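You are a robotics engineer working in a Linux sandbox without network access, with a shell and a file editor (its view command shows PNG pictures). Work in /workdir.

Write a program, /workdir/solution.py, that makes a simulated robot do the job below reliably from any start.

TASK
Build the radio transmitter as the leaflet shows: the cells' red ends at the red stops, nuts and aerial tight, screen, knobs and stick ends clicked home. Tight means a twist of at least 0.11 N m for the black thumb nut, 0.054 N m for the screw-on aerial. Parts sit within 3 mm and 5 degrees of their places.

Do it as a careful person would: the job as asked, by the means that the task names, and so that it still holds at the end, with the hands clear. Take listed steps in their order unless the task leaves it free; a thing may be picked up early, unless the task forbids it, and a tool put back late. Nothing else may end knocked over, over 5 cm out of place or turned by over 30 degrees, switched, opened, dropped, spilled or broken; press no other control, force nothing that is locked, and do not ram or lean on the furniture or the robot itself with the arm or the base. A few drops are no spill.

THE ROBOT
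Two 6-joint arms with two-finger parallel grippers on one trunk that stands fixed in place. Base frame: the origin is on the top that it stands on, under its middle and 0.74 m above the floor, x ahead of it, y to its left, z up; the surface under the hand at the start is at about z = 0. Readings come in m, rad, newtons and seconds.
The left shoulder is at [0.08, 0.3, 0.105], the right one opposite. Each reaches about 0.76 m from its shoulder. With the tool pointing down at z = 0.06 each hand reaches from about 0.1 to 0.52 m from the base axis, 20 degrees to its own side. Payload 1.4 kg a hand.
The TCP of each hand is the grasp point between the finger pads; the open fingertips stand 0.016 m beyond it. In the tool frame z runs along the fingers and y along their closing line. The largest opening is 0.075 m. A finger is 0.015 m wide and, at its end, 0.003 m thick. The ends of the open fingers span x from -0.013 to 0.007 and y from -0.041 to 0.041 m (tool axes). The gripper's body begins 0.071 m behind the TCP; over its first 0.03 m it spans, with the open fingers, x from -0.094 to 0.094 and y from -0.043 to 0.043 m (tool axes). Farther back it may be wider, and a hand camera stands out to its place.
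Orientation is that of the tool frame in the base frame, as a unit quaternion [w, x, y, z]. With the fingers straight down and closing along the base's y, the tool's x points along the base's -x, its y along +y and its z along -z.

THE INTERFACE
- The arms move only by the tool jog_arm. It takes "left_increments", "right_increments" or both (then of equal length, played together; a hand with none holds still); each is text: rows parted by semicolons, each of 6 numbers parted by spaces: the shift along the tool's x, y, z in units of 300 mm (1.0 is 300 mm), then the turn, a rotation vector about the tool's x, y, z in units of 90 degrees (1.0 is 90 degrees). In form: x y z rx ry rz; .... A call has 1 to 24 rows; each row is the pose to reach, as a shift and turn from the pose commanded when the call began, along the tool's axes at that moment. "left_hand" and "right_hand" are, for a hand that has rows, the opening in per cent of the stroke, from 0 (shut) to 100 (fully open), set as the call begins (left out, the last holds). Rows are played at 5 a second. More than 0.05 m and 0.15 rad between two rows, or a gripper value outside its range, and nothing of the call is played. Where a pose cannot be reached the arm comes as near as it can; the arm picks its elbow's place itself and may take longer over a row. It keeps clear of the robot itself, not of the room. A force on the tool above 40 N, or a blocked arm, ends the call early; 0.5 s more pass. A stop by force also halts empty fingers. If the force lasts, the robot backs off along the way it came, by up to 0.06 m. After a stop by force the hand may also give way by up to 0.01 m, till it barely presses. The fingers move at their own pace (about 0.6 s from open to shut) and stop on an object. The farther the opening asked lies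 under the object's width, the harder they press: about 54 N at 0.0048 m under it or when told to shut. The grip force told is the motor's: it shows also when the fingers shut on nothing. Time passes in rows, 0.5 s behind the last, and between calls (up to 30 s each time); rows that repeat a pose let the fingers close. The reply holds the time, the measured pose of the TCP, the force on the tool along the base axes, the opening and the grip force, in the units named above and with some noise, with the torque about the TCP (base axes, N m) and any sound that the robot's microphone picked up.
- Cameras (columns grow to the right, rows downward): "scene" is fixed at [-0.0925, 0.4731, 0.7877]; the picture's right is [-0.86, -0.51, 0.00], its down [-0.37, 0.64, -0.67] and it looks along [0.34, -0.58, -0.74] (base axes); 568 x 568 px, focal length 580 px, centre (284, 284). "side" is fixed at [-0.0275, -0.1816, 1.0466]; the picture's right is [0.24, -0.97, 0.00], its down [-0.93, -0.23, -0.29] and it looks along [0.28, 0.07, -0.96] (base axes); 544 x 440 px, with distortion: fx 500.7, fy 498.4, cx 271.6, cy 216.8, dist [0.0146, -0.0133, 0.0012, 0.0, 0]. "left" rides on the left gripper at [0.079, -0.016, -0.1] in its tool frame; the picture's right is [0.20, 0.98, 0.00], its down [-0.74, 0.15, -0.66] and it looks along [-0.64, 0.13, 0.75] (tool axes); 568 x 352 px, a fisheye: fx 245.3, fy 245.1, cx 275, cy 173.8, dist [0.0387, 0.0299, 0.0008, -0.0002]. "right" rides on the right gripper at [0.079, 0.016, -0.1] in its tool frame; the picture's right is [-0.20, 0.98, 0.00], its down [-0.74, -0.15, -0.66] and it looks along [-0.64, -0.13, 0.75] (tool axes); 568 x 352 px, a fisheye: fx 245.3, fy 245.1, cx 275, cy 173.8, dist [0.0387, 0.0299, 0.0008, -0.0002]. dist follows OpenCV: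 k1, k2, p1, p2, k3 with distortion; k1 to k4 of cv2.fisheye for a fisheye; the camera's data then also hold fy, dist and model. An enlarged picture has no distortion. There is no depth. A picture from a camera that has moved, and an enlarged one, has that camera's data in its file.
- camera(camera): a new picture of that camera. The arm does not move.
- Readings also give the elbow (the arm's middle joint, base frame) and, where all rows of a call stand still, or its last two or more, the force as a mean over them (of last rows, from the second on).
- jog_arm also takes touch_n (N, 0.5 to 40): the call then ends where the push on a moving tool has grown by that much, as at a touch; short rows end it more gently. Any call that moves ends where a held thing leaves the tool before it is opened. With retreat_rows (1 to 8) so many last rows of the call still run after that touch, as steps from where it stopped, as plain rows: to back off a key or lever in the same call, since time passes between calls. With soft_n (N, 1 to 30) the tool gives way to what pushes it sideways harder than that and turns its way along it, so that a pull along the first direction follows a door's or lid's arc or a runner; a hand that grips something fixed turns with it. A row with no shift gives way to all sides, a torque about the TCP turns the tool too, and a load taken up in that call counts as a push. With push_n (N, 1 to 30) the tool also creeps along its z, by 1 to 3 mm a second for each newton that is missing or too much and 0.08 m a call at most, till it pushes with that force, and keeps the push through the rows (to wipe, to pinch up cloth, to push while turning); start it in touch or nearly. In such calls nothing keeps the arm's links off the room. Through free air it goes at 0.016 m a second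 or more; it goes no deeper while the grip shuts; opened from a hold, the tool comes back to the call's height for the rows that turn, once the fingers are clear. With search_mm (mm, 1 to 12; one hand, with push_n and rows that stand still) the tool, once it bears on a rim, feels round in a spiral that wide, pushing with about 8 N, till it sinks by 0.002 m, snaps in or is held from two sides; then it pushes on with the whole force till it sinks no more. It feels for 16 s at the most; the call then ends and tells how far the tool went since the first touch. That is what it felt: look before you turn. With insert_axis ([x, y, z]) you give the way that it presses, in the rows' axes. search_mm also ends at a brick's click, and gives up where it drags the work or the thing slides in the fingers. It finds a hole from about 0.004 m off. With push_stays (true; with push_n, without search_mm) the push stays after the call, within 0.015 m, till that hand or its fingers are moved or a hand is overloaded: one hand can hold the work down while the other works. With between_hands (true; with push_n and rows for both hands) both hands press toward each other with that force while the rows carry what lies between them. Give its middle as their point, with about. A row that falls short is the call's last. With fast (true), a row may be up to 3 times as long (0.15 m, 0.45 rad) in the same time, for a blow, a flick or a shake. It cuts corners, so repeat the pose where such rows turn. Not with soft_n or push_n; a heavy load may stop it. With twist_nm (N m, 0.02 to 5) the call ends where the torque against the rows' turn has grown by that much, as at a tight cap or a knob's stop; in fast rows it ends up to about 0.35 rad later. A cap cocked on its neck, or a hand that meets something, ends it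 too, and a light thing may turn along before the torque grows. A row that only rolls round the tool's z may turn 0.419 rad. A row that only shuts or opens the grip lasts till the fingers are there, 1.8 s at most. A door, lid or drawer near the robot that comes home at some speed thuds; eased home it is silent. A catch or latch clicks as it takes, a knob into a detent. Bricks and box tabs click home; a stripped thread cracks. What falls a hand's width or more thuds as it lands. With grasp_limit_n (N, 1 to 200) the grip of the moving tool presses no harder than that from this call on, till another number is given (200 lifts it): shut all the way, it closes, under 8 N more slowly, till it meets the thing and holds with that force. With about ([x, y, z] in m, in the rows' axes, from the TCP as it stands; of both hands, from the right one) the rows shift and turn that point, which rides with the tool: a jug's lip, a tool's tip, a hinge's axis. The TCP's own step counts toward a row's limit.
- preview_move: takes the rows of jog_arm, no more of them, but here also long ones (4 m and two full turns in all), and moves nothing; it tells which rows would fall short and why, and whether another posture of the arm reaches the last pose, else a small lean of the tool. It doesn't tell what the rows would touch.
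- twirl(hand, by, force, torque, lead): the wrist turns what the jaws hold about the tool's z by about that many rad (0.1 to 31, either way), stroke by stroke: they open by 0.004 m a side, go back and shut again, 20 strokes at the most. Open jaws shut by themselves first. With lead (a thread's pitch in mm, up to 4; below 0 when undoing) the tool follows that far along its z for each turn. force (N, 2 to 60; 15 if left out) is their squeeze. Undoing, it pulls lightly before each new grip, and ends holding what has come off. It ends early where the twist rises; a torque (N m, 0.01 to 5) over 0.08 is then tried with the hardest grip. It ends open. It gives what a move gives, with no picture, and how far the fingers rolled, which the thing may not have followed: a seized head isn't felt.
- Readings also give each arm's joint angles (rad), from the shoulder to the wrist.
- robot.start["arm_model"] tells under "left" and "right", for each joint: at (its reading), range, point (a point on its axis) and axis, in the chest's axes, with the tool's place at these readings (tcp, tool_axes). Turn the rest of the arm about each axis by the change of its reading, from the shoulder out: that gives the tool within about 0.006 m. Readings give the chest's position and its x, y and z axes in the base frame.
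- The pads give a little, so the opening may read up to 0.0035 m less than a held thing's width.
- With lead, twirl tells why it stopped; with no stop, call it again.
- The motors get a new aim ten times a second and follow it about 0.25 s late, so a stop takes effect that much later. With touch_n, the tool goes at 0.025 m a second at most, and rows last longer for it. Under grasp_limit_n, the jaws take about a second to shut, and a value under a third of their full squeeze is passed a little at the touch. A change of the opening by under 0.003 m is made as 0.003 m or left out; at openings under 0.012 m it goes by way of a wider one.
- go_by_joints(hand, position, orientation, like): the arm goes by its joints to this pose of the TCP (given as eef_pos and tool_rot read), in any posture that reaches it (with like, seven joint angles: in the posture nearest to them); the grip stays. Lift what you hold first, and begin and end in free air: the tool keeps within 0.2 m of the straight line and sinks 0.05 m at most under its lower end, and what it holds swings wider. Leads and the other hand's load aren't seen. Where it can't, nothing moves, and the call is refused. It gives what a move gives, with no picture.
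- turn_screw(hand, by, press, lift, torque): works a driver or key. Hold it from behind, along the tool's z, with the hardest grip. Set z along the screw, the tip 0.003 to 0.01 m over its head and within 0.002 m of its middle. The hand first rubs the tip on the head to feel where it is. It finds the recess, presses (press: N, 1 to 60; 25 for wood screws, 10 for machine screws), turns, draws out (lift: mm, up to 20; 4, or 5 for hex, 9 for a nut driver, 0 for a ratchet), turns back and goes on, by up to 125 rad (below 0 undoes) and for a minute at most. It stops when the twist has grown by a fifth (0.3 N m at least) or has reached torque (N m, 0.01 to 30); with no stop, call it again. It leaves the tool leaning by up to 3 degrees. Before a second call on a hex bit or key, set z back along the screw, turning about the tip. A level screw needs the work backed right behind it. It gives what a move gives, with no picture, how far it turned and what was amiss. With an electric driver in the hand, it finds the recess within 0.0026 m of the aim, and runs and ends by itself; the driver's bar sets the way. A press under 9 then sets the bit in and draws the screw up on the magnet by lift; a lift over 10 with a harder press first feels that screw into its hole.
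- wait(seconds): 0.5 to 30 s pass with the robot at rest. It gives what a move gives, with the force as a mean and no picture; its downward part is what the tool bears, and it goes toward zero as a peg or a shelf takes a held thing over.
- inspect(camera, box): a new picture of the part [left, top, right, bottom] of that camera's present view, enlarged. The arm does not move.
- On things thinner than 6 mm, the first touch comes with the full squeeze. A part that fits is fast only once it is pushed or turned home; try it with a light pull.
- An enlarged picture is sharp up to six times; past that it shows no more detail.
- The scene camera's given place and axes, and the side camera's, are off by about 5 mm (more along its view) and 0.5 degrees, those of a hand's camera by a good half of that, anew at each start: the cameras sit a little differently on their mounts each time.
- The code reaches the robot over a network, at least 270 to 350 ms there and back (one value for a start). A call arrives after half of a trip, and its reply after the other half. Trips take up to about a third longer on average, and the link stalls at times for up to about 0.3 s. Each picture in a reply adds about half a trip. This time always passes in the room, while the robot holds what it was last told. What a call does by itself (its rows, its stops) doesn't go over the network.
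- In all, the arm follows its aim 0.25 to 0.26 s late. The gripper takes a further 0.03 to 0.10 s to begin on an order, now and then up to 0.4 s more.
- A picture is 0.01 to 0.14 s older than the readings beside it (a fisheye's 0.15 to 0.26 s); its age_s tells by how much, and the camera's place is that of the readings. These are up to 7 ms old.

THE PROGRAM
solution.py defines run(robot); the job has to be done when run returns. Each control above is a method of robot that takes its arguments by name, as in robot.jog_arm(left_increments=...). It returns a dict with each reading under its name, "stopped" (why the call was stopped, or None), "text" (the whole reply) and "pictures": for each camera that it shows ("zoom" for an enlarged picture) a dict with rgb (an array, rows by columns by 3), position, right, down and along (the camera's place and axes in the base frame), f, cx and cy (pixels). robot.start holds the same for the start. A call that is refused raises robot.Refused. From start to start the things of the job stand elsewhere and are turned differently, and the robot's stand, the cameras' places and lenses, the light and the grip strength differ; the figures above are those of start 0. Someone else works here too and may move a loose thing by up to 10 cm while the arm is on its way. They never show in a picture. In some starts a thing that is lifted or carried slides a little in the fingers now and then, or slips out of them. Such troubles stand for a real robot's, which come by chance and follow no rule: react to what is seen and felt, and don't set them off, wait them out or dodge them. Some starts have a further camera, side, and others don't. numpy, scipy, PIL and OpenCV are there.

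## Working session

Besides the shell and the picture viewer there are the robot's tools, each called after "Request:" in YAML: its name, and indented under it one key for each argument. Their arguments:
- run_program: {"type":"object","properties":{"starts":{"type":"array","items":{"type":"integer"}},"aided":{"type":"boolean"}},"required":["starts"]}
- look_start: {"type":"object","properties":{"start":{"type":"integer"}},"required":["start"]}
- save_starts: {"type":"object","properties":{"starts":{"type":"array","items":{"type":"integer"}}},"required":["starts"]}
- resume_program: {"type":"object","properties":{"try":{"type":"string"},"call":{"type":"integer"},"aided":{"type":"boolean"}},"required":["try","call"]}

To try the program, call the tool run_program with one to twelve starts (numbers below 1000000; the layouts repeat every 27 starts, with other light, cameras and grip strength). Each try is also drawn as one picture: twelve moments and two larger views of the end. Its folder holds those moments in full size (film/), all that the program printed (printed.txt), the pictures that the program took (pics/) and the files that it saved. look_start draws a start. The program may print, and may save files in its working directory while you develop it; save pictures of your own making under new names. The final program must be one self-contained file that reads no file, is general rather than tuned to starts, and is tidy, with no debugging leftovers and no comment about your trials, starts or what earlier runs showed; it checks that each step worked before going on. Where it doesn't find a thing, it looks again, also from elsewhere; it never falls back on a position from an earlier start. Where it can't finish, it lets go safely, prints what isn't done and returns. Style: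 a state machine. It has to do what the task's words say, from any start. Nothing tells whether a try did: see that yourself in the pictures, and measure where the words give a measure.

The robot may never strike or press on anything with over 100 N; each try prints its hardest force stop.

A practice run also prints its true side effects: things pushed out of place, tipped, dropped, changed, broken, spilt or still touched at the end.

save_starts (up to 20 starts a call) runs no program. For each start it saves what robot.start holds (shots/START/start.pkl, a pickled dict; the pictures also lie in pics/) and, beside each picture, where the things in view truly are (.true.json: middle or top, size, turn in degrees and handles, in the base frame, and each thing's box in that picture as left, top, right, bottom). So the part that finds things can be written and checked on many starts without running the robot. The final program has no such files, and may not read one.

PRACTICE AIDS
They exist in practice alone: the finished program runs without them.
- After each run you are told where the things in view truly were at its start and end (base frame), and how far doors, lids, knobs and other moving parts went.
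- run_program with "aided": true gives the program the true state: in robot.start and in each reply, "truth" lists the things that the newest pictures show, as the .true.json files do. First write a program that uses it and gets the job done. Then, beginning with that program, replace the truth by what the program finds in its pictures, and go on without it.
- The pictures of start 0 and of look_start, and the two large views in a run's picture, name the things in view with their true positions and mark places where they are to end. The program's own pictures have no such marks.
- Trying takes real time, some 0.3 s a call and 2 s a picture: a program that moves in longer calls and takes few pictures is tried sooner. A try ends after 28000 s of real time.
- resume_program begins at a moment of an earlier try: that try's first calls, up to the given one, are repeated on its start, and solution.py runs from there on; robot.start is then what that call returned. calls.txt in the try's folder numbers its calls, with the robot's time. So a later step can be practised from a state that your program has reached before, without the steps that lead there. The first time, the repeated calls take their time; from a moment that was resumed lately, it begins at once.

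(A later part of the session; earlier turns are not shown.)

```bash
cd /workdir; cat src/i_look.py src/j_find.py
```

```text
# ---------------------------------------------------------------- measuring things with the hands' cameras

FINGER_RIMS = Shape([finger_outline(-1), finger_outline(1), block(-44, 0, -82, -68, 76, 90, "dark", lines=False)], 0.4)
FIRM = 0.42


def looking_postures():
    """Joint angles, spread by chance, that hold the tool over the table and pointing more or less down."""
    joints = np.random.default_rng(0).uniform([-1.9, -0.55, 0.6, -0.3, -0.9, -1.95], [1.9, 1.1, 2.6, 1.43, 0.9, 1.95], (120000, 6))
    tools = np.vstack([chain(rows)[6] for rows in np.split(joints, 12)])
    return joints[(tools[:, 2, 2] < -0.35) & (np.abs(tools[:, 2, 3] - 0.09) < 0.12)]


POSTURES = looking_postures()
POSTURE_TOOLS, POSTURE_ARMS = chain(POSTURES)[6], chain(POSTURES)[1, :, :3] @ [0, 0, 0.08, 1]


def spread_of(shifts, turns, axes=None):
    """The covariance of a pose from spreads in mm and degrees along the axes of a pose."""
    turn = np.eye(6) if axes is None else both_axes(axes)
    return turn @ np.diag(np.r_[np.array(shifts) * MM, np.array(turns) * DEG] ** 2) @ turn.T


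def about(covariance, lever):
    """The covariance of a pose, taken at a point that lies a lever from its origin."""
    move = np.eye(6)
    move[:3, 3:] = np.cross(lever, np.eye(3))
    return move @ covariance @ move.T


def resting_spread(kind, pose, shift, swing):
    """The covariance of a thing that rests on the table, or on the tray if it is a cell."""
    height, tilt = (3, 8) if kind is CELL else (0.3, 0.15) if abs(pose[2, 2]) > 0.9 else (0.7, 2.5)
    return spread_of([shift / MM, shift / MM, height], [tilt, tilt, swing / DEG])


def trim_camera(hand):
    """Finds where the camera sits on the hand from the open fingers, and tells whether they showed well."""
    picture = hand.picture(carry(hand.pose, FINGER_RIMS.points[FINGER_RIMS.points[:, 2] > -0.012] * [1, 1.3, 1]))
    tones_of(picture)
    picture.pose = hand.arm.mount
    start, _ = slide(picture, FINGER_RIMS, np.eye(4), 40)
    fit = Fit(picture, FINGER_RIMS, start, spread_of([3, 3, 3], [0.3, 0.3, 0.4]), reaches=(8, 6, 4, 2, 2))
    if fit.score > 0.7:
        hand.arm.mount = inverse(fit.pose) @ hand.arm.mount
    return fit.score > 0.7


def swung(pose, point, angle):
    """The pose turned about the upright through a point of its own."""
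    pivot = carry(pose, point)
    return frame(rot_z(angle), pivot) @ shifted(pose, -pivot)


def matches(picture, shape, poses, covariance, screens, keep=2):
    """The fits of a shape from the most promising of the poses, where it is expected to be about at the first."""
    eye = picture.pose[:3, 3]
    reach = 3 * picture.focal[0] / norm(carry(poses[0], shape.middle) - eye) * np.linalg.eigvalsh(covariance[:3, :3])[-1] ** 0.5
    starts = []
    for pose in poses:
        start, worth = slide(picture, shape, pose, int(np.clip(reach, 6, 110)), screens)
        middle, moved = carry(pose, shape.middle), carry(start, shape.middle)
        if covariance[2, 2] < 0.3 * covariance[0, 0] and moved[2] < eye[2] - 0.3 * norm(moved - eye):
            start = shifted(start, (moved - eye) * (middle[2] - moved[2]) / (moved[2] - eye[2]))
        starts.append((worth, start))
    starts = [start for _, start in sorted(starts, key=lambda pair: -pair[0])[:keep]]
    fits = [Fit(picture, shape, start, covariance, screens, (12, 8, 5, 3, 2) if reach > 30 else (6, 4, 2)) for start in starts]
    return fits + [Fit(picture, shape, poses[0], covariance, screens, (8, 5, 3, 2))] if reach < 30 else fits


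def match(*arguments):
    return max(matches(*arguments), key=lambda fit: fit.score)


class Sight:
    """Measures the things on the table and in the hands, and keeps the arms calibrated by what it sees."""

    def __init__(self, body, things):
        self.body, self.things = body, things
        self.calibration = Calibration([hand.arm for hand in body.hands])

    def screens(self, picture, thing):
        """What may hide a part of the thing."""
        others = [other for other in self.things if other is not thing and norm(other.middle - thing.middle) < 0.2]
        hand = picture.hand
        held = [(hand.load.shape.solids, picture.tool @ hand.in_hand)] if hand.load else []
        return picture.fingers + held + [(other.shape.solids, other.pose) for other in others]

    def sway(self, hand, joints, point):
        """The covariance that the doubt about the place of a hand's camera, or of a fixed one, adds to a pose at that point."""
        return 4 * self.calibration.doubt_at(hand.arm, joints, point) if hand else spread_of([8] * 3, [0.5] * 3)

    def locate(self, picture, thing):
        """Moves the thing to where the picture shows it, and gives the fit; None if it doesn't show."""
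        kind, upright = thing.kind, abs(thing.pose[2, 2]) > 0.7
        swing = min(thing.doubt / (0.6 * kind.size), 0.35)
        covariance = resting_spread(kind, thing.pose, thing.doubt, swing) + self.sway(picture.hand, picture.joints, thing.pose[:3, 3])
        step = 5 * MM / kind.size
        yaws = sorted(np.arange(-int(2 * swing / step), int(2 * swing / step) + 1) * step, key=abs)
        if upright and not kind.turns:
            yaws = [0]
        elif kind is STICK_END:
            yaws += [yaw + np.pi for yaw in yaws]
        fit = match(picture, thing.shape, [swung(thing.pose, thing.shape.middle, yaw) for yaw in yaws], covariance,
                    self.screens(picture, thing), 4 if kind is STICK_END else 2)
        if fit.score < FIRM:
            return None
        thing.pose, thing.doubt = fit.pose, 1.5 * MM
        if thing.kind in (BACK, FACE) and abs(thing.pose[2, 3]) < 8 * MM + 3 * covariance[2, 2] ** 0.5 and fit.score > 0.6:
            self.learn(picture, thing, fit)
        return fit

    def refine(self, picture, thing, shifts, turns):
        """The fit of a part that sits in the work with little play, given in mm and degrees."""
        return Fit(picture, thing.shape, thing.pose, spread_of(shifts, turns), self.screens(picture, thing), (8, 5, 3, 2))

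    def learn(self, picture, thing, fit):
        if thing.spot is None:
            thing.spot = self.calibration.new_spot(fit.pose)
        ray = unit(fit.pose[:3, 3] - picture.pose[:3, 3])
        covariance = np.linalg.inv(fit.weight + 1e-3 * np.eye(6)) / 2 + spread_of([0.2] * 3, [0.06] * 3)
        covariance[:3, :3] += np.outer(ray, ray) * (0.2 * MM) ** 2
        axes, seen = both_axes(picture.pose), inverse(picture.pose) @ fit.pose
        self.calibration.add(picture.hand.arm, picture.joints, picture.play, thing.spot, seen, axes.T @ covariance @ axes)
        self.calibration.solve(4)
        self.renew(picture)
        thing.pose = picture.pose @ seen

    @staticmethod
    def renew(picture):
        """Gives a picture the pose that the present calibration tells."""
        arm = picture.hand.arm
        tool = arm.links(picture.joints, picture.play)[6, 0]
        picture.fingers = [(solids, tool @ inverse(picture.tool) @ place) for solids, place in picture.fingers]
        picture.tool, picture.pose = tool, tool @ arm.camera()

    def weigh_load(self, picture, slack=1.0):
        """Measures how the load sits between the fingers, and tells whether it is still there."""
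        hand, tool = picture.hand, picture.tool
        expected, shape = tool @ hand.anchor, hand.load.shape
        lever = expected[:3, 3] - carry(tool, [0, 0, 12 * MM])
        snug = about(spread_of([0.8 * slack, 0.3, 0.5 * slack], [0.7, 1.5 * slack, 0.7], tool), lever)
        loose = about(spread_of([2.5, 0.3, 4], [1, 12, 1], tool), lever)
        fit = Fit(picture, shape, expected, snug, picture.fingers, (6, 4, 2, 2))
        miss = gap(fit.pose, expected)
        if fit.score < 0.6 or miss @ np.linalg.solve(snug, miss) > 16:
            pivot = tool @ frame(None, [0, 0, 12 * MM])
            poses = [pivot @ frame(rot_y(swing * DEG)) @ inverse(pivot) @ expected for swing in (0, -6, 6, -13, 13, -22, 22)]
            best = match(picture, shape, poses, loose, picture.fingers, 4)
            if best.score > max(fit.score + 0.05, FIRM):
                fit, hand.anchor = best, inverse(tool) @ best.pose
        if fit.score < 0.8 * FIRM:
            return False
        hand.in_hand = inverse(tool) @ fit.pose
        return True

    def views(self, hand, planner, point, span, distance, margin=0.02):
        """Clear postures in which the hand's camera shows the span round a point from about that distance, and their costs."""
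        cameras = POSTURE_TOOLS @ hand.arm.camera()
        eyes = cameras[:, :3, 3] + hand.foot
        costs = 4 * np.abs(np.log(norm(eyes - point) / distance)) + 3 * np.abs(unit(eyes - point)[:, 2] - 0.93)
        near = np.flatnonzero(costs < 2)
        targets = point + np.vstack([circle(0, 0, 0, 2 * span / MM, 10), circle(0, 0, 0, span / MM, 6), np.zeros((3, 3))])
        rays = targets - eyes[near, None]
        hand.lens.pose = hand.eye
        free = np.ones(hand.lens.size[::-1], np.uint8)
        for solids, place in hand.fingers():
            blot(hand.lens, free, solids, place, 3, 0)
        free[int(0.8 * len(free)):] = 0
        hand.lens.pose = np.eye(4)
        pixels = hand.lens.project(rays @ cameras[near, :3, :3])
        u, v = np.moveaxis(np.clip(pixels, 0, hand.lens.size - 1).astype(int), 2, 0)
        shown = hand.lens.holds(pixels, 8) & (free[v, u] > 0)
        for bone in (hand.foot * [1, 1, 0.4], hand.foot, POSTURE_ARMS[near] + hand.foot):
            shown &= norm(np.cross(unit(rays), (bone - eyes[near])[:, None])) > 0.055
        costs = costs[near] + 5 * (1 - shown.mean(1)) + 0.1 * np.abs(POSTURES[near] - hand.joints).sum(1)
        best = np.argsort(costs)[:120]
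        best = best[planner.leeway(hand, POSTURES[near[best]], hand.opening, margin) >= 0] if len(best) else best
        return POSTURES[near[best]], costs[best]

    def gain(self, hand, joints, point):
        """How much a sighting of the point from there would tell about the arm."""
        doubt = self.calibration.doubt_at(hand.arm, joints, point)
        return np.linalg.slogdet(np.eye(6) + np.linalg.solve(spread_of([0.4] * 3, [0.12] * 3), doubt))[1]


# ---------------------------------------------------------------- finding things by their colours and edges

TONES = ("robot", "table", "red", "orange", "yellow", "green", "blue", "dark", "grey", "light")
PASSES_FOR = {
    "table": {"table": 1, "dark": 0.3, "grey": 0.4, "blue": 0.3},
    "red": {"red": 1, "orange": 0.3, "light": 0.3, "dark": 0.2},
    "orange": {"orange": 1, "red": 0.6, "yellow": 0.6},
    "yellow": {"yellow": 1, "orange": 0.6},
    "gold": {"yellow": 1, "orange": 1, "dark": 0.4, "grey": 0.4, "light": 0.5},
    "green": {"green": 1, "dark": 0.3, "light": 0.2, "grey": 0.2},
    "blue": {"blue": 1, "table": 0.6, "light": 0.5, "grey": 0.4},
    "dark": {"dark": 1, "grey": 0.7, "light": 0.2, "table": 0.15},
    "silver": {"light": 1, "grey": 1, "dark": 0.6, "table": 0.3},
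    "white": {"light": 1, "grey": 0.7, "dark": 0.15, "table": 0.1}}
WORTH = {colour: np.array([0.5] + [tones.get(tone, 0) for tone in TONES[1:]], np.float32) for colour, tones in PASSES_FOR.items()}

# For each kind: the colour that gives it away, the tones of that colour, and the least and most mm2 of them.
TELLTALES = {
    BACK: ("dark", ("dark", "grey", "light", "red"), 9000, 50000), FACE: ("white", ("light", "grey"), 8000, 45000),
    BOARD: ("green", ("green",), 500, 5000), RED_GIMBAL: ("red", ("red",), 150, 1800),
    BLUE_GIMBAL: ("dark", ("dark", "grey", "light", "blue"), 700, 7000), MODULE: ("orange", ("orange", "red", "yellow"), 350, 2500),
    CELL: ("green", ("green",), 250, 2600), SCREEN: ("orange", ("orange", "yellow"), 20, 500),
    TOGGLE: ("green", ("green",), 70, 1200), KNOB: ("yellow", ("yellow", "orange"), 100, 700),
    AERIAL: ("gold", ("orange", "yellow"), 25, 350), TRAY: ("white", ("light",), 1500, 9000),
    NUT: ("dark", ("dark",), 130, 1600), STICK_END: ("silver", ("light", "grey"), 50, 700)}


def robot_in(picture):
    """Where the fingers show in a picture, and where any part of the robot may."""
    fingers = np.zeros(picture.rgb.shape[:2], np.uint8)
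    for solids, place in picture.fingers:
        blot(picture, fingers, solids, place, 3, 1)
    rays = picture.rays(np.stack(np.meshgrid(*(np.arange(2, size, 4) for size in picture.size)), 2))
    towards = picture.bones - picture.pose[:3, 3]
    arms = (rays @ towards.T > np.sqrt(np.maximum(norm(towards) ** 2 - 0.055 ** 2, 0))).any(2).astype(np.uint8)
    return cv2.erode(fingers, disc(8)) > 0, (fingers | cv2.resize(arms, tuple(picture.size), interpolation=cv2.INTER_NEAREST)) > 0


def tones_of(picture):
    """The number in TONES of each pixel."""
    if hasattr(picture, "labels"):
        return picture.labels
    fingers, robot = robot_in(picture)
    rgb = cv2.GaussianBlur(picture.rgb.astype(np.float32), (0, 0), 1.0) + 2
    if fingers.sum() > 300:
        grey = rgb[fingers].mean(0) / np.float32([1.05, 1.0, 0.96])
        picture.cast[:] = np.clip(grey.mean() / grey, 0.85, 1.18) ** 0.7
    rgb *= picture.cast
    hue, saturation, value = np.moveaxis(cv2.cvtColor(rgb, cv2.COLOR_RGB2HSV), 2, 0)
    soft = cv2.GaussianBlur(picture.tones, (0, 0), 1.0)
    slope = np.sqrt(sum((cv2.Sobel(soft, cv2.CV_32F, *order, scale=1 / 8) ** 2).mean(2) for order in ((1, 0), (0, 1))))
    warmth = rgb[..., 0] / rgb[..., 2]
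    bluish = (warmth < 0.8) & (hue > 180) & (hue < 230)
    smooth = np.where(warmth < 0.88, slope < 0.02, (slope < 0.012) & ((warmth < 1.06) | (value < 70))) & ~robot
    count, patches = cv2.connectedComponents(smooth.astype(np.uint8), connectivity=4)
    blue_patches = np.bincount(patches.ravel(), bluish.ravel(), count) > 0.3 * np.bincount(patches.ravel(), minlength=count)
    table = blue_patches[patches] & smooth | bluish & (warmth < 0.74) & (value > 50)
    around = cv2.blur((value * table).astype(np.float32), (61, 61)) + 0.02 * (np.median(value[table]) if table.any() else 120)
    brightness = value * (cv2.blur(table.astype(np.float32), (61, 61)) + 0.02) / around
    labels = np.select([brightness < 0.72, brightness < 1.15], [TONES.index("dark"), TONES.index("grey")], TONES.index("light"))
    labels[table] = TONES.index("table")
    vivid = (saturation > 0.42) & (saturation * value > 24)
    for tone, low, high in (("red", 335, 361), ("red", 0, 12), ("orange", 12, 38), ("yellow", 38, 68), ("green", 68, 172)):
        labels[vivid & (hue >= low) & (hue < high)] = TONES.index(tone)
    labels[(saturation > 0.66) & (hue > 203) & (hue < 250) & (brightness > 0.8)] = TONES.index("blue")
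    picture.labels = np.where(robot, 0, labels).astype(np.uint8)
    return picture.labels


def blot(picture, image, solids, place, margin, value):
    """Paints over solids in an image of the picture's size, and margin pixels round them."""
    for solid in solids:
        corners = carry(place, solid.corners)
        if (unit(corners - picture.pose[:3, 3]) @ picture.pose[:3, 2]).min() > 0.2:
            hull = cv2.convexHull(np.rint(picture.project(corners)).astype(np.int32))
            cv2.fillConvexPoly(image, hull, value)
            cv2.polylines(image, [hull], True, value, 2 * margin + 1)


def skin_in(picture, kind, pose):
    """The pixels and colours of the skin points of a kind that face the camera, with a ring of table round them."""
    points, normals, colours = kind.skin
    eye = carry(inverse(pose), picture.pose[:3, 3])
    shown = np.flatnonzero((normals * unit(eye - points)).sum(1) > 0.2)
    shown = shown[~hidden(kind.shape.solids, points[shown], eye)]
    hull = cv2.convexHull(picture.project(carry(pose, kind.shape.corners)).astype(np.float32))[:, 0]
    angles = np.arange(24) * np.pi / 12
    outward = np.c_[np.cos(angles), np.sin(angles)]
    ring = hull[(hull @ outward.T).argmax(0)] + outward * 4 * MM * picture.focal[0] / norm(eye)
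    return np.vstack([picture.project(carry(pose, points[shown])), ring]), np.r_[colours[shown], ["table"] * len(ring)]


def likeness(picture, pixels, colours, reach=0):
    """How well the colours at the pixels agree with the expected ones, for each shift up to reach."""
    shifts = np.arange(-reach, reach + 1, max(reach // 7, 1))
    u, v = np.rint(pixels).astype(int).T
    labels = np.pad(tones_of(picture), 1)
    seen = labels[np.clip(v[:, None, None] + shifts[:, None] + 1, 0, len(labels) - 1),
                  np.clip(u[:, None, None] + shifts + 1, 0, labels.shape[1] - 1)]
    total, weights = 0, 0
    for colour in set(colours):
        own = colours == colour
        weight = own.sum() ** 0.5
        total, weights = total + weight * WORTH[colour][seen[own]].mean(0), weights + weight
    return total / weights, shifts


def patches_of(picture, kind, known, chart):
    """The middle pixels of the patches of colour that could belong to a thing of that kind."""
    _, tones, least, most = TELLTALES[kind]
    mask = np.isin(tones_of(picture), [TONES.index(tone) for tone in tones]).astype(np.uint8)
    scale = picture.focal[0] / picture.pose[2, 3] * MM * max(-picture.pose[2, 2], 0.7)
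    for thing in known:
        if TRAY not in (kind, thing.kind) or CELL not in (kind, thing.kind):
            blot(picture, mask, thing.shape.solids, thing.pose, int(2 * scale), 0)
        elif kind is TRAY:
            blot(picture, mask, thing.shape.solids, thing.pose, 0, 1)
    mask = cv2.morphologyEx(mask, cv2.MORPH_CLOSE, disc(max(scale * min(least ** 0.5 / 8, 4), 1)))
    mask = opened(mask, scale * min(least ** 0.5 / 6, 20)).astype(np.uint8)
    _, _, boxes, middles = cv2.connectedComponentsWithStats(mask)
    for box, middle in zip(boxes[1:], middles[1:]):
        place = picture.on_level(middle, 0.01)
        area = box[4] * (norm(place - picture.pose[:3, 3]) / picture.focal[0] / MM) ** 2
        if least < area < most and chart.bench[chart.cell(place)] and not chart.walled[chart.cell(place)]:
            yield middle


def rests_of(kind, toppled):
    """The poses over the origin in which a thing of that kind may be met."""
    for rest in kind.stances if toppled or kind in (STICK_END, AERIAL) else kind.stances[:1]:
        period = (kind.turns or 360) if abs(rest[2, 2]) > 0.7 else 1
        for yaw in np.arange(0, 360 / period, np.clip(0.9 / kind.size, 5, 20)):
            yield frame(rot_z(yaw * DEG), (2 * MM if kind is CELL else 0) * UP) @ rest


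def recognise(picture, kind, pixel, known, sway, toppled=False):
    """The best (merit, pose) of a thing of that kind whose telltale colour is at the pixel."""
    place, guesses = picture.on_level(pixel, 0.01) * [1, 1, 0], []
    reach = int((4 * MM + 0.1 * kind.size) * picture.focal[0] / norm(place - picture.pose[:3, 3]))
    for rest in rests_of(kind, toppled):
        pose = shifted(rest, place)
        pixels, colours = skin_in(picture, kind, pose)
        telltale = pixels[colours == TELLTALES[kind][0]]
        if len(telltale):
            move = pixel - telltale.mean(0)
            worth, shifts = likeness(picture, pixels + move, colours, reach)
            move = move + shifts[list(np.unravel_index(worth.argmax(), worth.shape))][::-1]
            middle = carry(pose, kind.shape.middle)
            guesses.append((worth.max(), shifted(pose, picture.on_level(picture.project(middle) + move, middle[2]) - middle)))
    guesses.sort(key=lambda guess: -guess[0])
    poses = [pose for worth, pose in guesses[:8 if kind.size > 0.2 else 18] if worth > max(0.55, guesses[0][0] - 0.12)]
    if not poses:
        return 0.0, None
    screens = picture.fingers + [(thing.shape.solids, thing.pose) for thing in known if norm(thing.middle - place) < 0.12]
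    fits = matches(picture, kind.shape, poses, resting_spread(kind, poses[0], 4 * MM, 6 * DEG) + sway, screens, 4)
    return max(((merit(picture, kind, fit), fit.pose) for fit in fits), key=lambda pair: pair[0])


def merit(picture, kind, fit):
    """How sure it is, from 0 to 1, that a fit has met a thing of that kind."""
    pixels, colours = skin_in(picture, kind, fit.pose)
    u, v = np.clip(np.rint(pixels), 0, picture.size - 1).astype(int).T
    shown = picture.holds(pixels) & (tones_of(picture)[v, u] > 0)
    if shown.sum() < 10:
        return 0.0
    colouring = likeness(picture, pixels[shown], colours[shown])[0].max()
    return float(fit.score ** 0.6 * colouring ** 0.4 * min(shown.mean() / 0.7, 1) ** 0.5)


def find(pictures, kind, known, chart, sway_of, least, toppled=False):
    """The things of a kind that the pictures show besides the known ones, each with its merit, the surest first."""
    guesses = []
    for picture in pictures:
        for pixel in patches_of(picture, kind, known, chart):
            place = picture.on_level(pixel, 0.01)
            if not any(worth > 0.8 and norm(carry(pose, kind.shape.middle) - place) < 0.45 * kind.size for worth, pose in guesses):
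                guesses.append(recognise(picture, kind, pixel, known, sway_of(picture.hand, picture.joints, place), toppled))
    found = []
    for worth, pose in sorted(guesses, key=lambda guess: -guess[0]):
        if worth > least:
            thing = Thing(kind, pose, 4 * MM)
            if not any(overlap(thing, other) for other in known + [other for _, other in found]):
                found.append((worth, thing))
    return found


def overlap(thing, other):
    """Whether two things are so near that they can't both be there."""
    if TRAY in (thing.kind, other.kind) and thing.kind is not other.kind:
        return False
    if thing.kind is other.kind and norm(thing.middle - other.middle) < 0.012:
        return True
    return depth_in(other.shape.solids, carry(inverse(other.pose) @ thing.pose, thing.kind.skin[0])) > 3 * MM
```

```bash
cd /workdir; cat src/m_job.py
```

```text
# ---------------------------------------------------------------- the job

class Unfinished(Exception):
    """The job can't go on."""


class Job:
    """The state machine: each state does its work, checks it, and returns the next state."""

    OVERHEAD = 55 * MM

    def __init__(self, robot):
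        self.body = Body(robot)
        self.things, self.seated, self.steps = [], {}, list(STEPS)
        self.sight = Sight(self.body, self.things)
        self.first_wall = min(-0.42, self.body.hands[1].pose[1, 3] - 0.1)
        self.chart = Chart([hand.foot for hand in self.body.hands], self.first_wall)
        self.chance = np.random.default_rng(0)
        self.thing, self.taking, self.leaving, self.final, self.last_seen = None, None, None, False, None
        self.tries, self.barred = 0, []

    def run(self):
        state = self.wake
        while state:
            try:
                state = state()
            except Slip:
                state = self.recover

    @property
    def back(self):
        return next((thing for thing in self.things if thing.kind is BACK), None)

    def loose(self, kind):
        return [thing for thing in self.things if thing.kind is kind and thing not in self.seated.values()]

    def missing(self, kind):
        return kind.count - sum(thing.kind is kind for thing in self.things)

    # ------------------------------------------------------------ moving about

    def planner(self, without=None, blanket=0.0):
        return Planner(self.body.hands, self.chart.relief([thing for thing in self.things if thing is not without], blanket),
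                       self.barred)

    def go(self, hand, pose, opening=None):
        """Brings the hand to a pose by a clear way, over all loose things if it can, and tells whether it got there."""
        width = hand.opening if opening is None else max(opening, hand.opening)
        for blanket in (self.OVERHEAD, 0.0):
            planner = self.planner(blanket=blanket)
            way = planner.route(hand, pose, width)
            if way is None and self.park(self.body.other(hand)):
                way = planner.route(hand, pose, width)
            if way is not None:
                return not hand.travel(way, opening)
        return False

    def park(self, hand):
        """Folds the arm away over its own side, and tells whether it had to move."""
        folded = np.array([0.1 * hand.side, -0.1, 1.6, 1.4, 0, np.clip(hand.joints[5], -0.5, 0.5)])
        if np.abs(hand.joints - folded)[:5].max() < 0.1:
            return False
        for blanket in (self.OVERHEAD, 0.0):
            way = self.planner(blanket=blanket).route(hand, hand.arm.links(folded)[6, 0], hand.opening)
            if way is not None:
                return not hand.travel(way)
        return False

    def visit(self, hand, point, span, distance):
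        """Brings the hand's camera over a point, and tells whether it could."""
        views, costs = self.sight.views(hand, self.planner(blanket=self.OVERHEAD), point, span, distance)
        order = np.argsort(costs + 0.5 * self.chance.random(len(costs)))
        return any(self.go(hand, hand.arm.links(views[number])[6, 0]) for number in order[:4])

    def frame_on(self, hand, thing):
        """A picture of a thing from where the hand is."""
        spread = 3 * thing.doubt + 6 * MM + self.sight.sway(hand, hand.joints, thing.middle)[:3, :3].trace() ** 0.5
        return hand.picture(carry(thing.pose, thing.shape.corners), spread)

    # ------------------------------------------------------------ getting to know the arms and the table

    def wake(self):
        """Finds how the cameras sit on the hands, and a shell to calibrate the arms by."""
        cameras = [camera for camera in ("scene", "side") if camera in self.body.robot.start["pictures"]]
        pictures = [self.body.overview(camera) for camera in cameras]
        for hand in self.body.hands:
            self.park(hand)
            trim_camera(hand)
        pictures += [self.body.overview(camera) for camera in cameras]
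        self.take_stock(pictures, (BACK, FACE), 0.74)
        for distance in (0.4, 0.33, 0.44):
            if not self.things:
                self.take_stock(self.sweep(self.chart.around(np.array([0.28, 0]), 0.25), distance), (BACK, FACE), 0.7)
        if not self.things:
            raise Unfinished("neither shell is to be seen")
        for thing in self.things:
            thing.doubt = 0.01
        self.chart = Chart([hand.foot for hand in self.body.hands], self.first_wall)
        return self.calibrate

    def calibrate(self):
        """Looks at the shells with each hand from the sides that tell most about the arm's errors."""
        marks = list(self.things)
        for hand in self.body.hands:
            self.park(self.body.other(hand))
            planner, seen = self.planner(blanket=self.chart.UNSEEN), 0
            for _ in range(14):
                if seen == 8:
                    break
                distances, margin = ((0.22, 0.32), 0.015) if seen > 1 else ((0.36,), 0.04)
                options = [(cost - self.sight.gain(hand, joints, mark.middle), mark, joints)
                           for mark in marks for distance in distances
                           for joints, cost in zip(*self.sight.views(hand, planner, mark.middle, 0.1, distance, margin))]
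                for _, mark, joints in sorted(options, key=lambda option: option[0] + self.chance.random())[:6]:
                    way = planner.route(hand, hand.arm.links(joints)[6, 0], hand.opening)
                    if way is not None and not hand.travel(way):
                        seen += self.sight.locate(self.frame_on(hand, mark), mark) is not None
                        break
                for mark in marks:
                    if mark.spot is not None:
                        x, y, yaw = self.sight.calibration.spots[mark.spot]
                        mark.pose = frame(rot_z(yaw), [x, y, 0])
            if seen < 3:
                raise Unfinished("the " + hand.name + " arm can't be calibrated")
        return self.survey

    def sweep(self, wanted, distance):
        """Pictures from that distance which between them show the wanted cells of the chart."""
        pictures, chart, span = [], self.chart, 0.38 * distance
        chances = 2 * wanted
        for hand in sorted(self.body.hands, key=lambda hand: hand.pose[1, 3] * hand.side):
            while True:
                own = (chances > 0) & (chart.y * hand.side >= 0) & (chart.y > chart.wall - 0.12)
                amount = cv2.boxFilter(own.astype(np.float32), -1, (int(1.3 * span / chart.PITCH) | 1,) * 2, normalize=False)
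                worthwhile = amount >= (200 if distance > 0.35 else 8)
                if not worthwhile.any():
                    break
                pull = worthwhile * cv2.GaussianBlur(amount, (0, 0), 6) * np.exp(-norm(chart.points - hand.pose[:3, 3]) / 0.5)
                point = chart.points[np.unravel_index(pull.argmax(), pull.shape)]
                if abs(point[1]) < 0.2:
                    self.park(self.body.other(hand))
                if self.visit(hand, point, span, distance):
                    pictures.append(hand.picture(point, span))
                    labels = tones_of(pictures[-1])
                    chances[chart.add(pictures[-1], labels == TONES.index("table"), labels > 0)] = 0
                    chart.update(self.things)
                chances -= chart.around(point, span)
        return pictures

    def take_stock(self, pictures, kinds, least, toppled=False):
        """Adds the missing things of those kinds that the pictures show."""
        for kind in kinds:
            if self.missing(kind):
                found = find(pictures, kind, self.things, self.chart, self.sight.sway, least - 0.12 * (kind is TRAY), toppled)
                self.things += [thing for _, thing in found[:self.missing(kind)]]
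                self.chart.update(self.things)

    def survey(self):
        """Looks over the whole table, then closer at what is not explained."""
        self.take_stock(self.sweep(self.chart.bench, 0.36), TELLTALES, 0.73)
        for distance, least in ((0.27, 0.71), (0.22, 0.68)):
            if any(self.missing(kind) for kind in TELLTALES if kind is not TRAY):
                self.take_stock(self.sweep(self.chart.puzzling, distance), TELLTALES, least, True)
        return self.choose

    def search(self):
        """Looks for a part that isn't where it was: near that place first, then everywhere."""
        kind = self.steps[0].kind if self.back else BACK
        rounds = [(self.chart.bench, 0.33, 0.7), (self.chart.bench, 0.26, 0.64)]
        if self.last_seen is not None:
            rounds[:0] = [(self.chart.around(self.last_seen, radius), 0.28, least) for radius, least in ((0.06, 0.72), (0.14, 0.68))]
        missing = self.missing(kind)
        for wanted, distance, least in rounds:
            self.take_stock(self.sweep(wanted, distance), TELLTALES, least, True)
            if self.missing(kind) < missing:
                return self.choose
        if self.back and self.loose(kind):
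            return self.choose
        raise Unfinished("the " + kind.name + " is nowhere to be seen")

    def lose(self, thing):
        self.last_seen = thing.middle
        self.things.remove(thing)
        return self.search

    def recover(self):
        """Opens the hand that has lost its load, and has the load looked for."""
        for hand in self.body.hands:
            if hand.load:
                self.last_seen, hand.load = hand.pose[:3, 3], None
                hand.set_opening(hand.grip.width + 8 * MM)
        return self.search

    # ------------------------------------------------------------ the steps of the leaflet

    def seat_of(self, step):
        if step.on:
            return self.seated[step.on].pose @ inverse(step.on.seat) @ step.seat
        return self.back.pose @ step.seat

    def locate_work(self, picture):
        """Moves the shell and all that is in it to where the picture shows it, and tells whether it does."""
        mark = self.seated.get(FACE_STEP, self.back)
        before, mark.spot, mark.doubt = mark.pose, None, max(mark.doubt, 2.5 * MM)
        if not self.sight.locate(picture, mark):
            return False
        for thing in {self.back, *self.seated.values()} - {mark}:
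            thing.pose = mark.pose @ inverse(before) @ thing.pose
        return True

    def choose(self):
        """Picks the next step's part, and how to bring it to its seat."""
        if not self.steps:
            return self.withdraw
        step = self.steps[0]
        self.tries += 1
        if self.tries > 12:
            raise Unfinished("the " + step.kind.name + " would not go in")
        if not self.back or not self.loose(step.kind):
            return self.search
        self.thing = min(self.loose(step.kind), key=lambda thing: (thing is not self.thing, norm(thing.middle - self.back.middle)))
        planner = self.planner(self.thing)
        goals = planner.stances(step.kind, step.kind.grips, shifted(self.seat_of(step), step.short * UP), step.rise + 0.025,
                                most_lean=DEG if step.push or step.twist else 25 * DEG)
        way = planner.transfer(self.thing, goals)
        if way[0] is None:
            if self.tries > 6:
                raise Unfinished("no way to bring the " + step.kind.name + " to its place")
            nearby = self.chart.around(self.thing.middle, 0.16) | self.chart.around(self.back.middle, 0.22)
            self.sweep(nearby & self.chart.puzzling, 0.25)
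            self.tries += 2
            return self.choose
        self.taking, self.leaving = way
        self.final = self.leaving in goals.values()
        return self.approach

    def approach(self):
        """Looks at the part from just above it."""
        hand, thing, stance = self.taking.hand, self.thing, self.taking
        self.park(self.body.other(hand))
        hand.set_opening(stance.opening)
        for other in (stance, self.leaving):
            if not hand.reaches(shifted(other.tool, -2 * MM * UP)):
                self.barred.append(other)
                self.tries -= 0.9
                return self.choose
        hover = self.planner(blanket=self.OVERHEAD).raised(hand, stance.tool, stance.opening, 5 * MM)[-1]
        if not self.go(hand, hand.arm.links(hover)[6, 0], stance.opening):
            return self.choose
        before, thing.doubt = thing.pose, max(thing.doubt, 4 * MM)
        picture = self.frame_on(hand, thing)
        fit = self.sight.locate(picture, thing)
        if not fit or merit(picture, thing.kind, fit) < 0.5:
            return self.lose(thing)
        part = min(thing.kind.spins(thing.pose), key=lambda pose: norm(gap(pose, stance.part)[3:]))
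        if norm(thing.middle - carry(before, thing.shape.middle)) > 8 * MM or norm(gap(part, stance.part)[3:]) > 15 * DEG:
            return self.choose
        stance.part = part
        return self.grasp

    def grasp(self):
        """Lowers the open fingers round the part, shuts them and lifts it."""
        hand, thing, stance = self.taking.hand, self.thing, self.taking
        tool, above = stance.part @ stance.grip.pose, hand.pose
        hand.glide(shifted(tool, 14 * MM * UP), stride=0.012)
        if hand.glide(tool, stride=0.005)[2] < -2.5 * MM:
            hand.glide(above)
            return self.choose
        hand.settle(tool, 0.7 * MM)
        held = inverse(hand.pose) @ stance.part
        hand.set_opening(0, 5)
        if abs(hand.opening - stance.grip.width + 1.5 * MM) > 3.5 * MM:
            hand.set_opening(stance.opening)
            hand.glide(above)
            return self.choose
        hand.anchor = hand.in_hand = self.squared(held, stance.grip)
        hand.load, hand.grip = thing, stance.grip
        self.things.remove(thing)
        hand.glide(shifted(hand.pose, 0.025 * UP), stride=0.01)
        self.sight.weigh_load(hand.picture(self.framing(hand)))
        return self.carry if self.final else self.set_down

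    @staticmethod
    def squared(held, grip):
        """How a part sits in the hand once the pads have centred and squared it."""
        nominal = inverse(grip.pose)
        pivot = np.array([0, 0, 12 * MM])
        miss = gap(shifted(held, -pivot) @ inverse(shifted(nominal, -pivot)), np.eye(4)) * [1, 0, 1, 0, 1, 0]
        return frame(None, pivot) @ nudged(np.eye(4), miss) @ shifted(nominal, -pivot)

    @staticmethod
    def framing(hand, *others):
        pose = hand.pose @ hand.in_hand
        corners = carry(pose, hand.load.shape.corners)
        return np.vstack([corners + unit(corners - carry(pose, hand.load.shape.middle)) * 0.012, *others])

    def set_down(self):
        """Stands the load on the table."""
        hand, thing, stance = self.leaving.hand, self.thing, self.leaving
        if not self.go(hand, shifted(stance.part, 0.02 * UP) @ inverse(hand.in_hand)):
            raise Unfinished("no way")
        self.sight.weigh_load(hand.picture(self.framing(hand)))
        tool = stance.part @ inverse(hand.in_hand)
        hand.glide(shifted(tool, 2.5 * MM * UP), stride=0.008)
        hand.glide(shifted(tool, -1.5 * MM * UP), stride=0.002, free=False)
        self.release(hand, stance.opening)
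        if not self.sight.locate(self.frame_on(hand, thing), thing):
            return self.lose(thing)
        return self.choose

    def release(self, hand, opening):
        hand.press(0, 1)
        thing, hand.load = hand.load, None
        thing.put(hand.pose @ hand.in_hand, 3 * MM)
        self.things.append(thing)
        hand.set_opening(opening)
        hand.glide(shifted(hand.pose, 0.03 * UP), stride=0.008)

    def over_seat(self, height):
        """The tool's pose that holds the load so high over its seat."""
        seat = self.seat_of(self.steps[0])
        return shifted(seat, height * self.back.pose[:3, 2]) @ self.spin @ inverse(self.leaving.hand.in_hand)

    @property
    def height(self):
        return self.leaving.hand.pose[2, 3] - self.over_seat(0)[2, 3]

    def carry(self):
        """Brings the load over its seat."""
        hand, step = self.leaving.hand, self.steps[0]
        self.spin = frame(self.seat_of(step)[:3, :3].T @ self.leaving.part[:3, :3])
        hover = self.planner().raised(hand, self.over_seat(step.rise + 20 * MM), hand.opening, 6 * MM)[-1]
        if not self.go(hand, hand.arm.links(hover)[6, 0]):
            raise Unfinished("no way")
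        self.attempts = 0
        return self.align

    def study_seat(self):
        """Measures the load and the work in one picture."""
        hand, step = self.leaving.hand, self.steps[0]
        around = carry(self.seat_of(step), circle(0, 0, 0, 70, 8)) + [0, 0, step.rise]
        picture = hand.picture(self.framing(hand, around))
        if not self.locate_work(picture):
            raise Unfinished("can't see")
        self.sight.weigh_load(picture)
        guide = self.seated.get(step.on, self.back)
        if step.on or FACE_STEP in self.seated:
            fit = self.sight.refine(picture, guide, [0.8, 0.8, 0.2], [0.2, 0.2, 0.5])
            note("guide", fit.score, fit.count, gap(fit.pose, guide.pose) * SC)
            if fit.score > FIRM:
                guide.pose = nudged(guide.pose, gap(fit.pose, guide.pose) * [1, 1, 0, 0, 0, 1])

    def align(self):
        """Holds the load just over its guide."""
        hand, step = self.leaving.hand, self.steps[0]
        for _ in range(4):
            self.study_seat()
            target = self.over_seat(step.rise + 2.5 * MM)
            miss = gap(target, hand.pose)
            note("miss", miss * SC)
            if miss[2] < -6 * MM and norm(miss[:2]) > 2 * MM:
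                hand.glide(shifted(target, -0.7 * miss[2] * UP))
            hand.settle(target, 0.45 * MM if norm(miss[:3]) < 5 * MM else 1.5 * MM)
            if norm(miss[:2]) < 1.5 * MM and abs(miss[2]) < 4 * MM:
                break
        return self.insert

    def lower(self, height):
        """Lowers the load by stages, and tells whether nothing held it up."""
        hand = self.leaving.hand
        while self.height > height + 1.2 * MM:
            if hand.glide(self.over_seat(max(self.height - 5 * MM, height)), stride=0.003, free=False)[2] < -1.8 * MM:
                return False
        return True

    def insert(self):
        """Lowers the load along its guide."""
        hand, step = self.leaving.hand, self.steps[0]
        if self.lower(step.short + 1 * MM):
            hand.settle(self.over_seat(step.short + 1 * MM), 0.5 * MM, 2, free=False)
        note("lowered", self.height * 1e3)
        if not step.short or self.height > step.short + 2 * MM:
            hand.press(2.5)
            note("pressed", self.height * 1e3)
        if self.height > (step.rise - 2.5 * MM if step.push or step.twist else step.short + 2 * MM):
            hand.rub(2, 3 * MM)
            note("rubbed", self.height * 1e3)
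            self.study_seat()
            note("seen", gap(self.over_seat(0), hand.pose) * SC)
            self.attempts += 1
            if self.attempts > 3:
                raise Unfinished("stuck")
            if self.height > (step.rise - 2.5 * MM if step.push or step.twist else step.short + 2 * MM):
                hand.glide(self.over_seat(step.rise + 4 * MM), stride=0.005, free=False)
                return self.align
        return self.fasten

    def fasten(self):
        hand, step = self.leaving.hand, self.steps[0]
        if step.push:
            for force in (8, 16, 24, 32):
                hand.press(force)
                note("pushed", force, self.height * 1e3, gap(self.over_seat(0), hand.pose) * SC)
                if "heard" in self.body.reply["text"]:
                    break
            hand.press(2.5)
            note("eased", self.height * 1e3)
        if step.twist:
            hand.press(1)
            for _ in range(4):
                reply = self.body.call("twirl", hand=hand.name, by=6, lead=1.0, torque=step.twist)
                hand.aim = None
                note("twirled", self.height * 1e3, gap(self.over_seat(0), hand.pose) * SC, hand.joints)
                self.locate_work(hand.picture(carry(self.seat_of(step), circle(0, 0, 0, 110, 8))))
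                if reply["stopped"]:
                    break
        self.release(hand, min(self.leaving.opening, hand.grip.width + 8 * MM))
        return self.check

    def check(self):
        hand, step, thing = self.leaving.hand, self.steps[0], self.thing
        picture = hand.picture(carry(self.seat_of(step), circle(0, 0, 0, 110, 8)))
        self.locate_work(picture)
        seat = thing.pose = self.seat_of(step)
        fit = match(picture, thing.shape, [seat], spread_of([0.7, 0.7, 4], [3, 3, 2]), self.sight.screens(picture, thing))
        note("check", step.kind.name, fit.score, gap(inverse(self.back.pose) @ fit.pose, step.seat) * SC)
        miss = gap(fit.pose, seat)
        thing.pose = nudged(seat, miss * [1, 1, 0, 0, 0, 1])
        self.seated[self.steps.pop(0)] = thing
        self.tries, self.barred = 0, []
        return self.choose

    def withdraw(self):
        for hand in self.body.hands:
            self.park(hand)


def run(robot):
    try:
        Job(robot).run()
    except Unfinished as reason:
        print("Not done:", reason)
```

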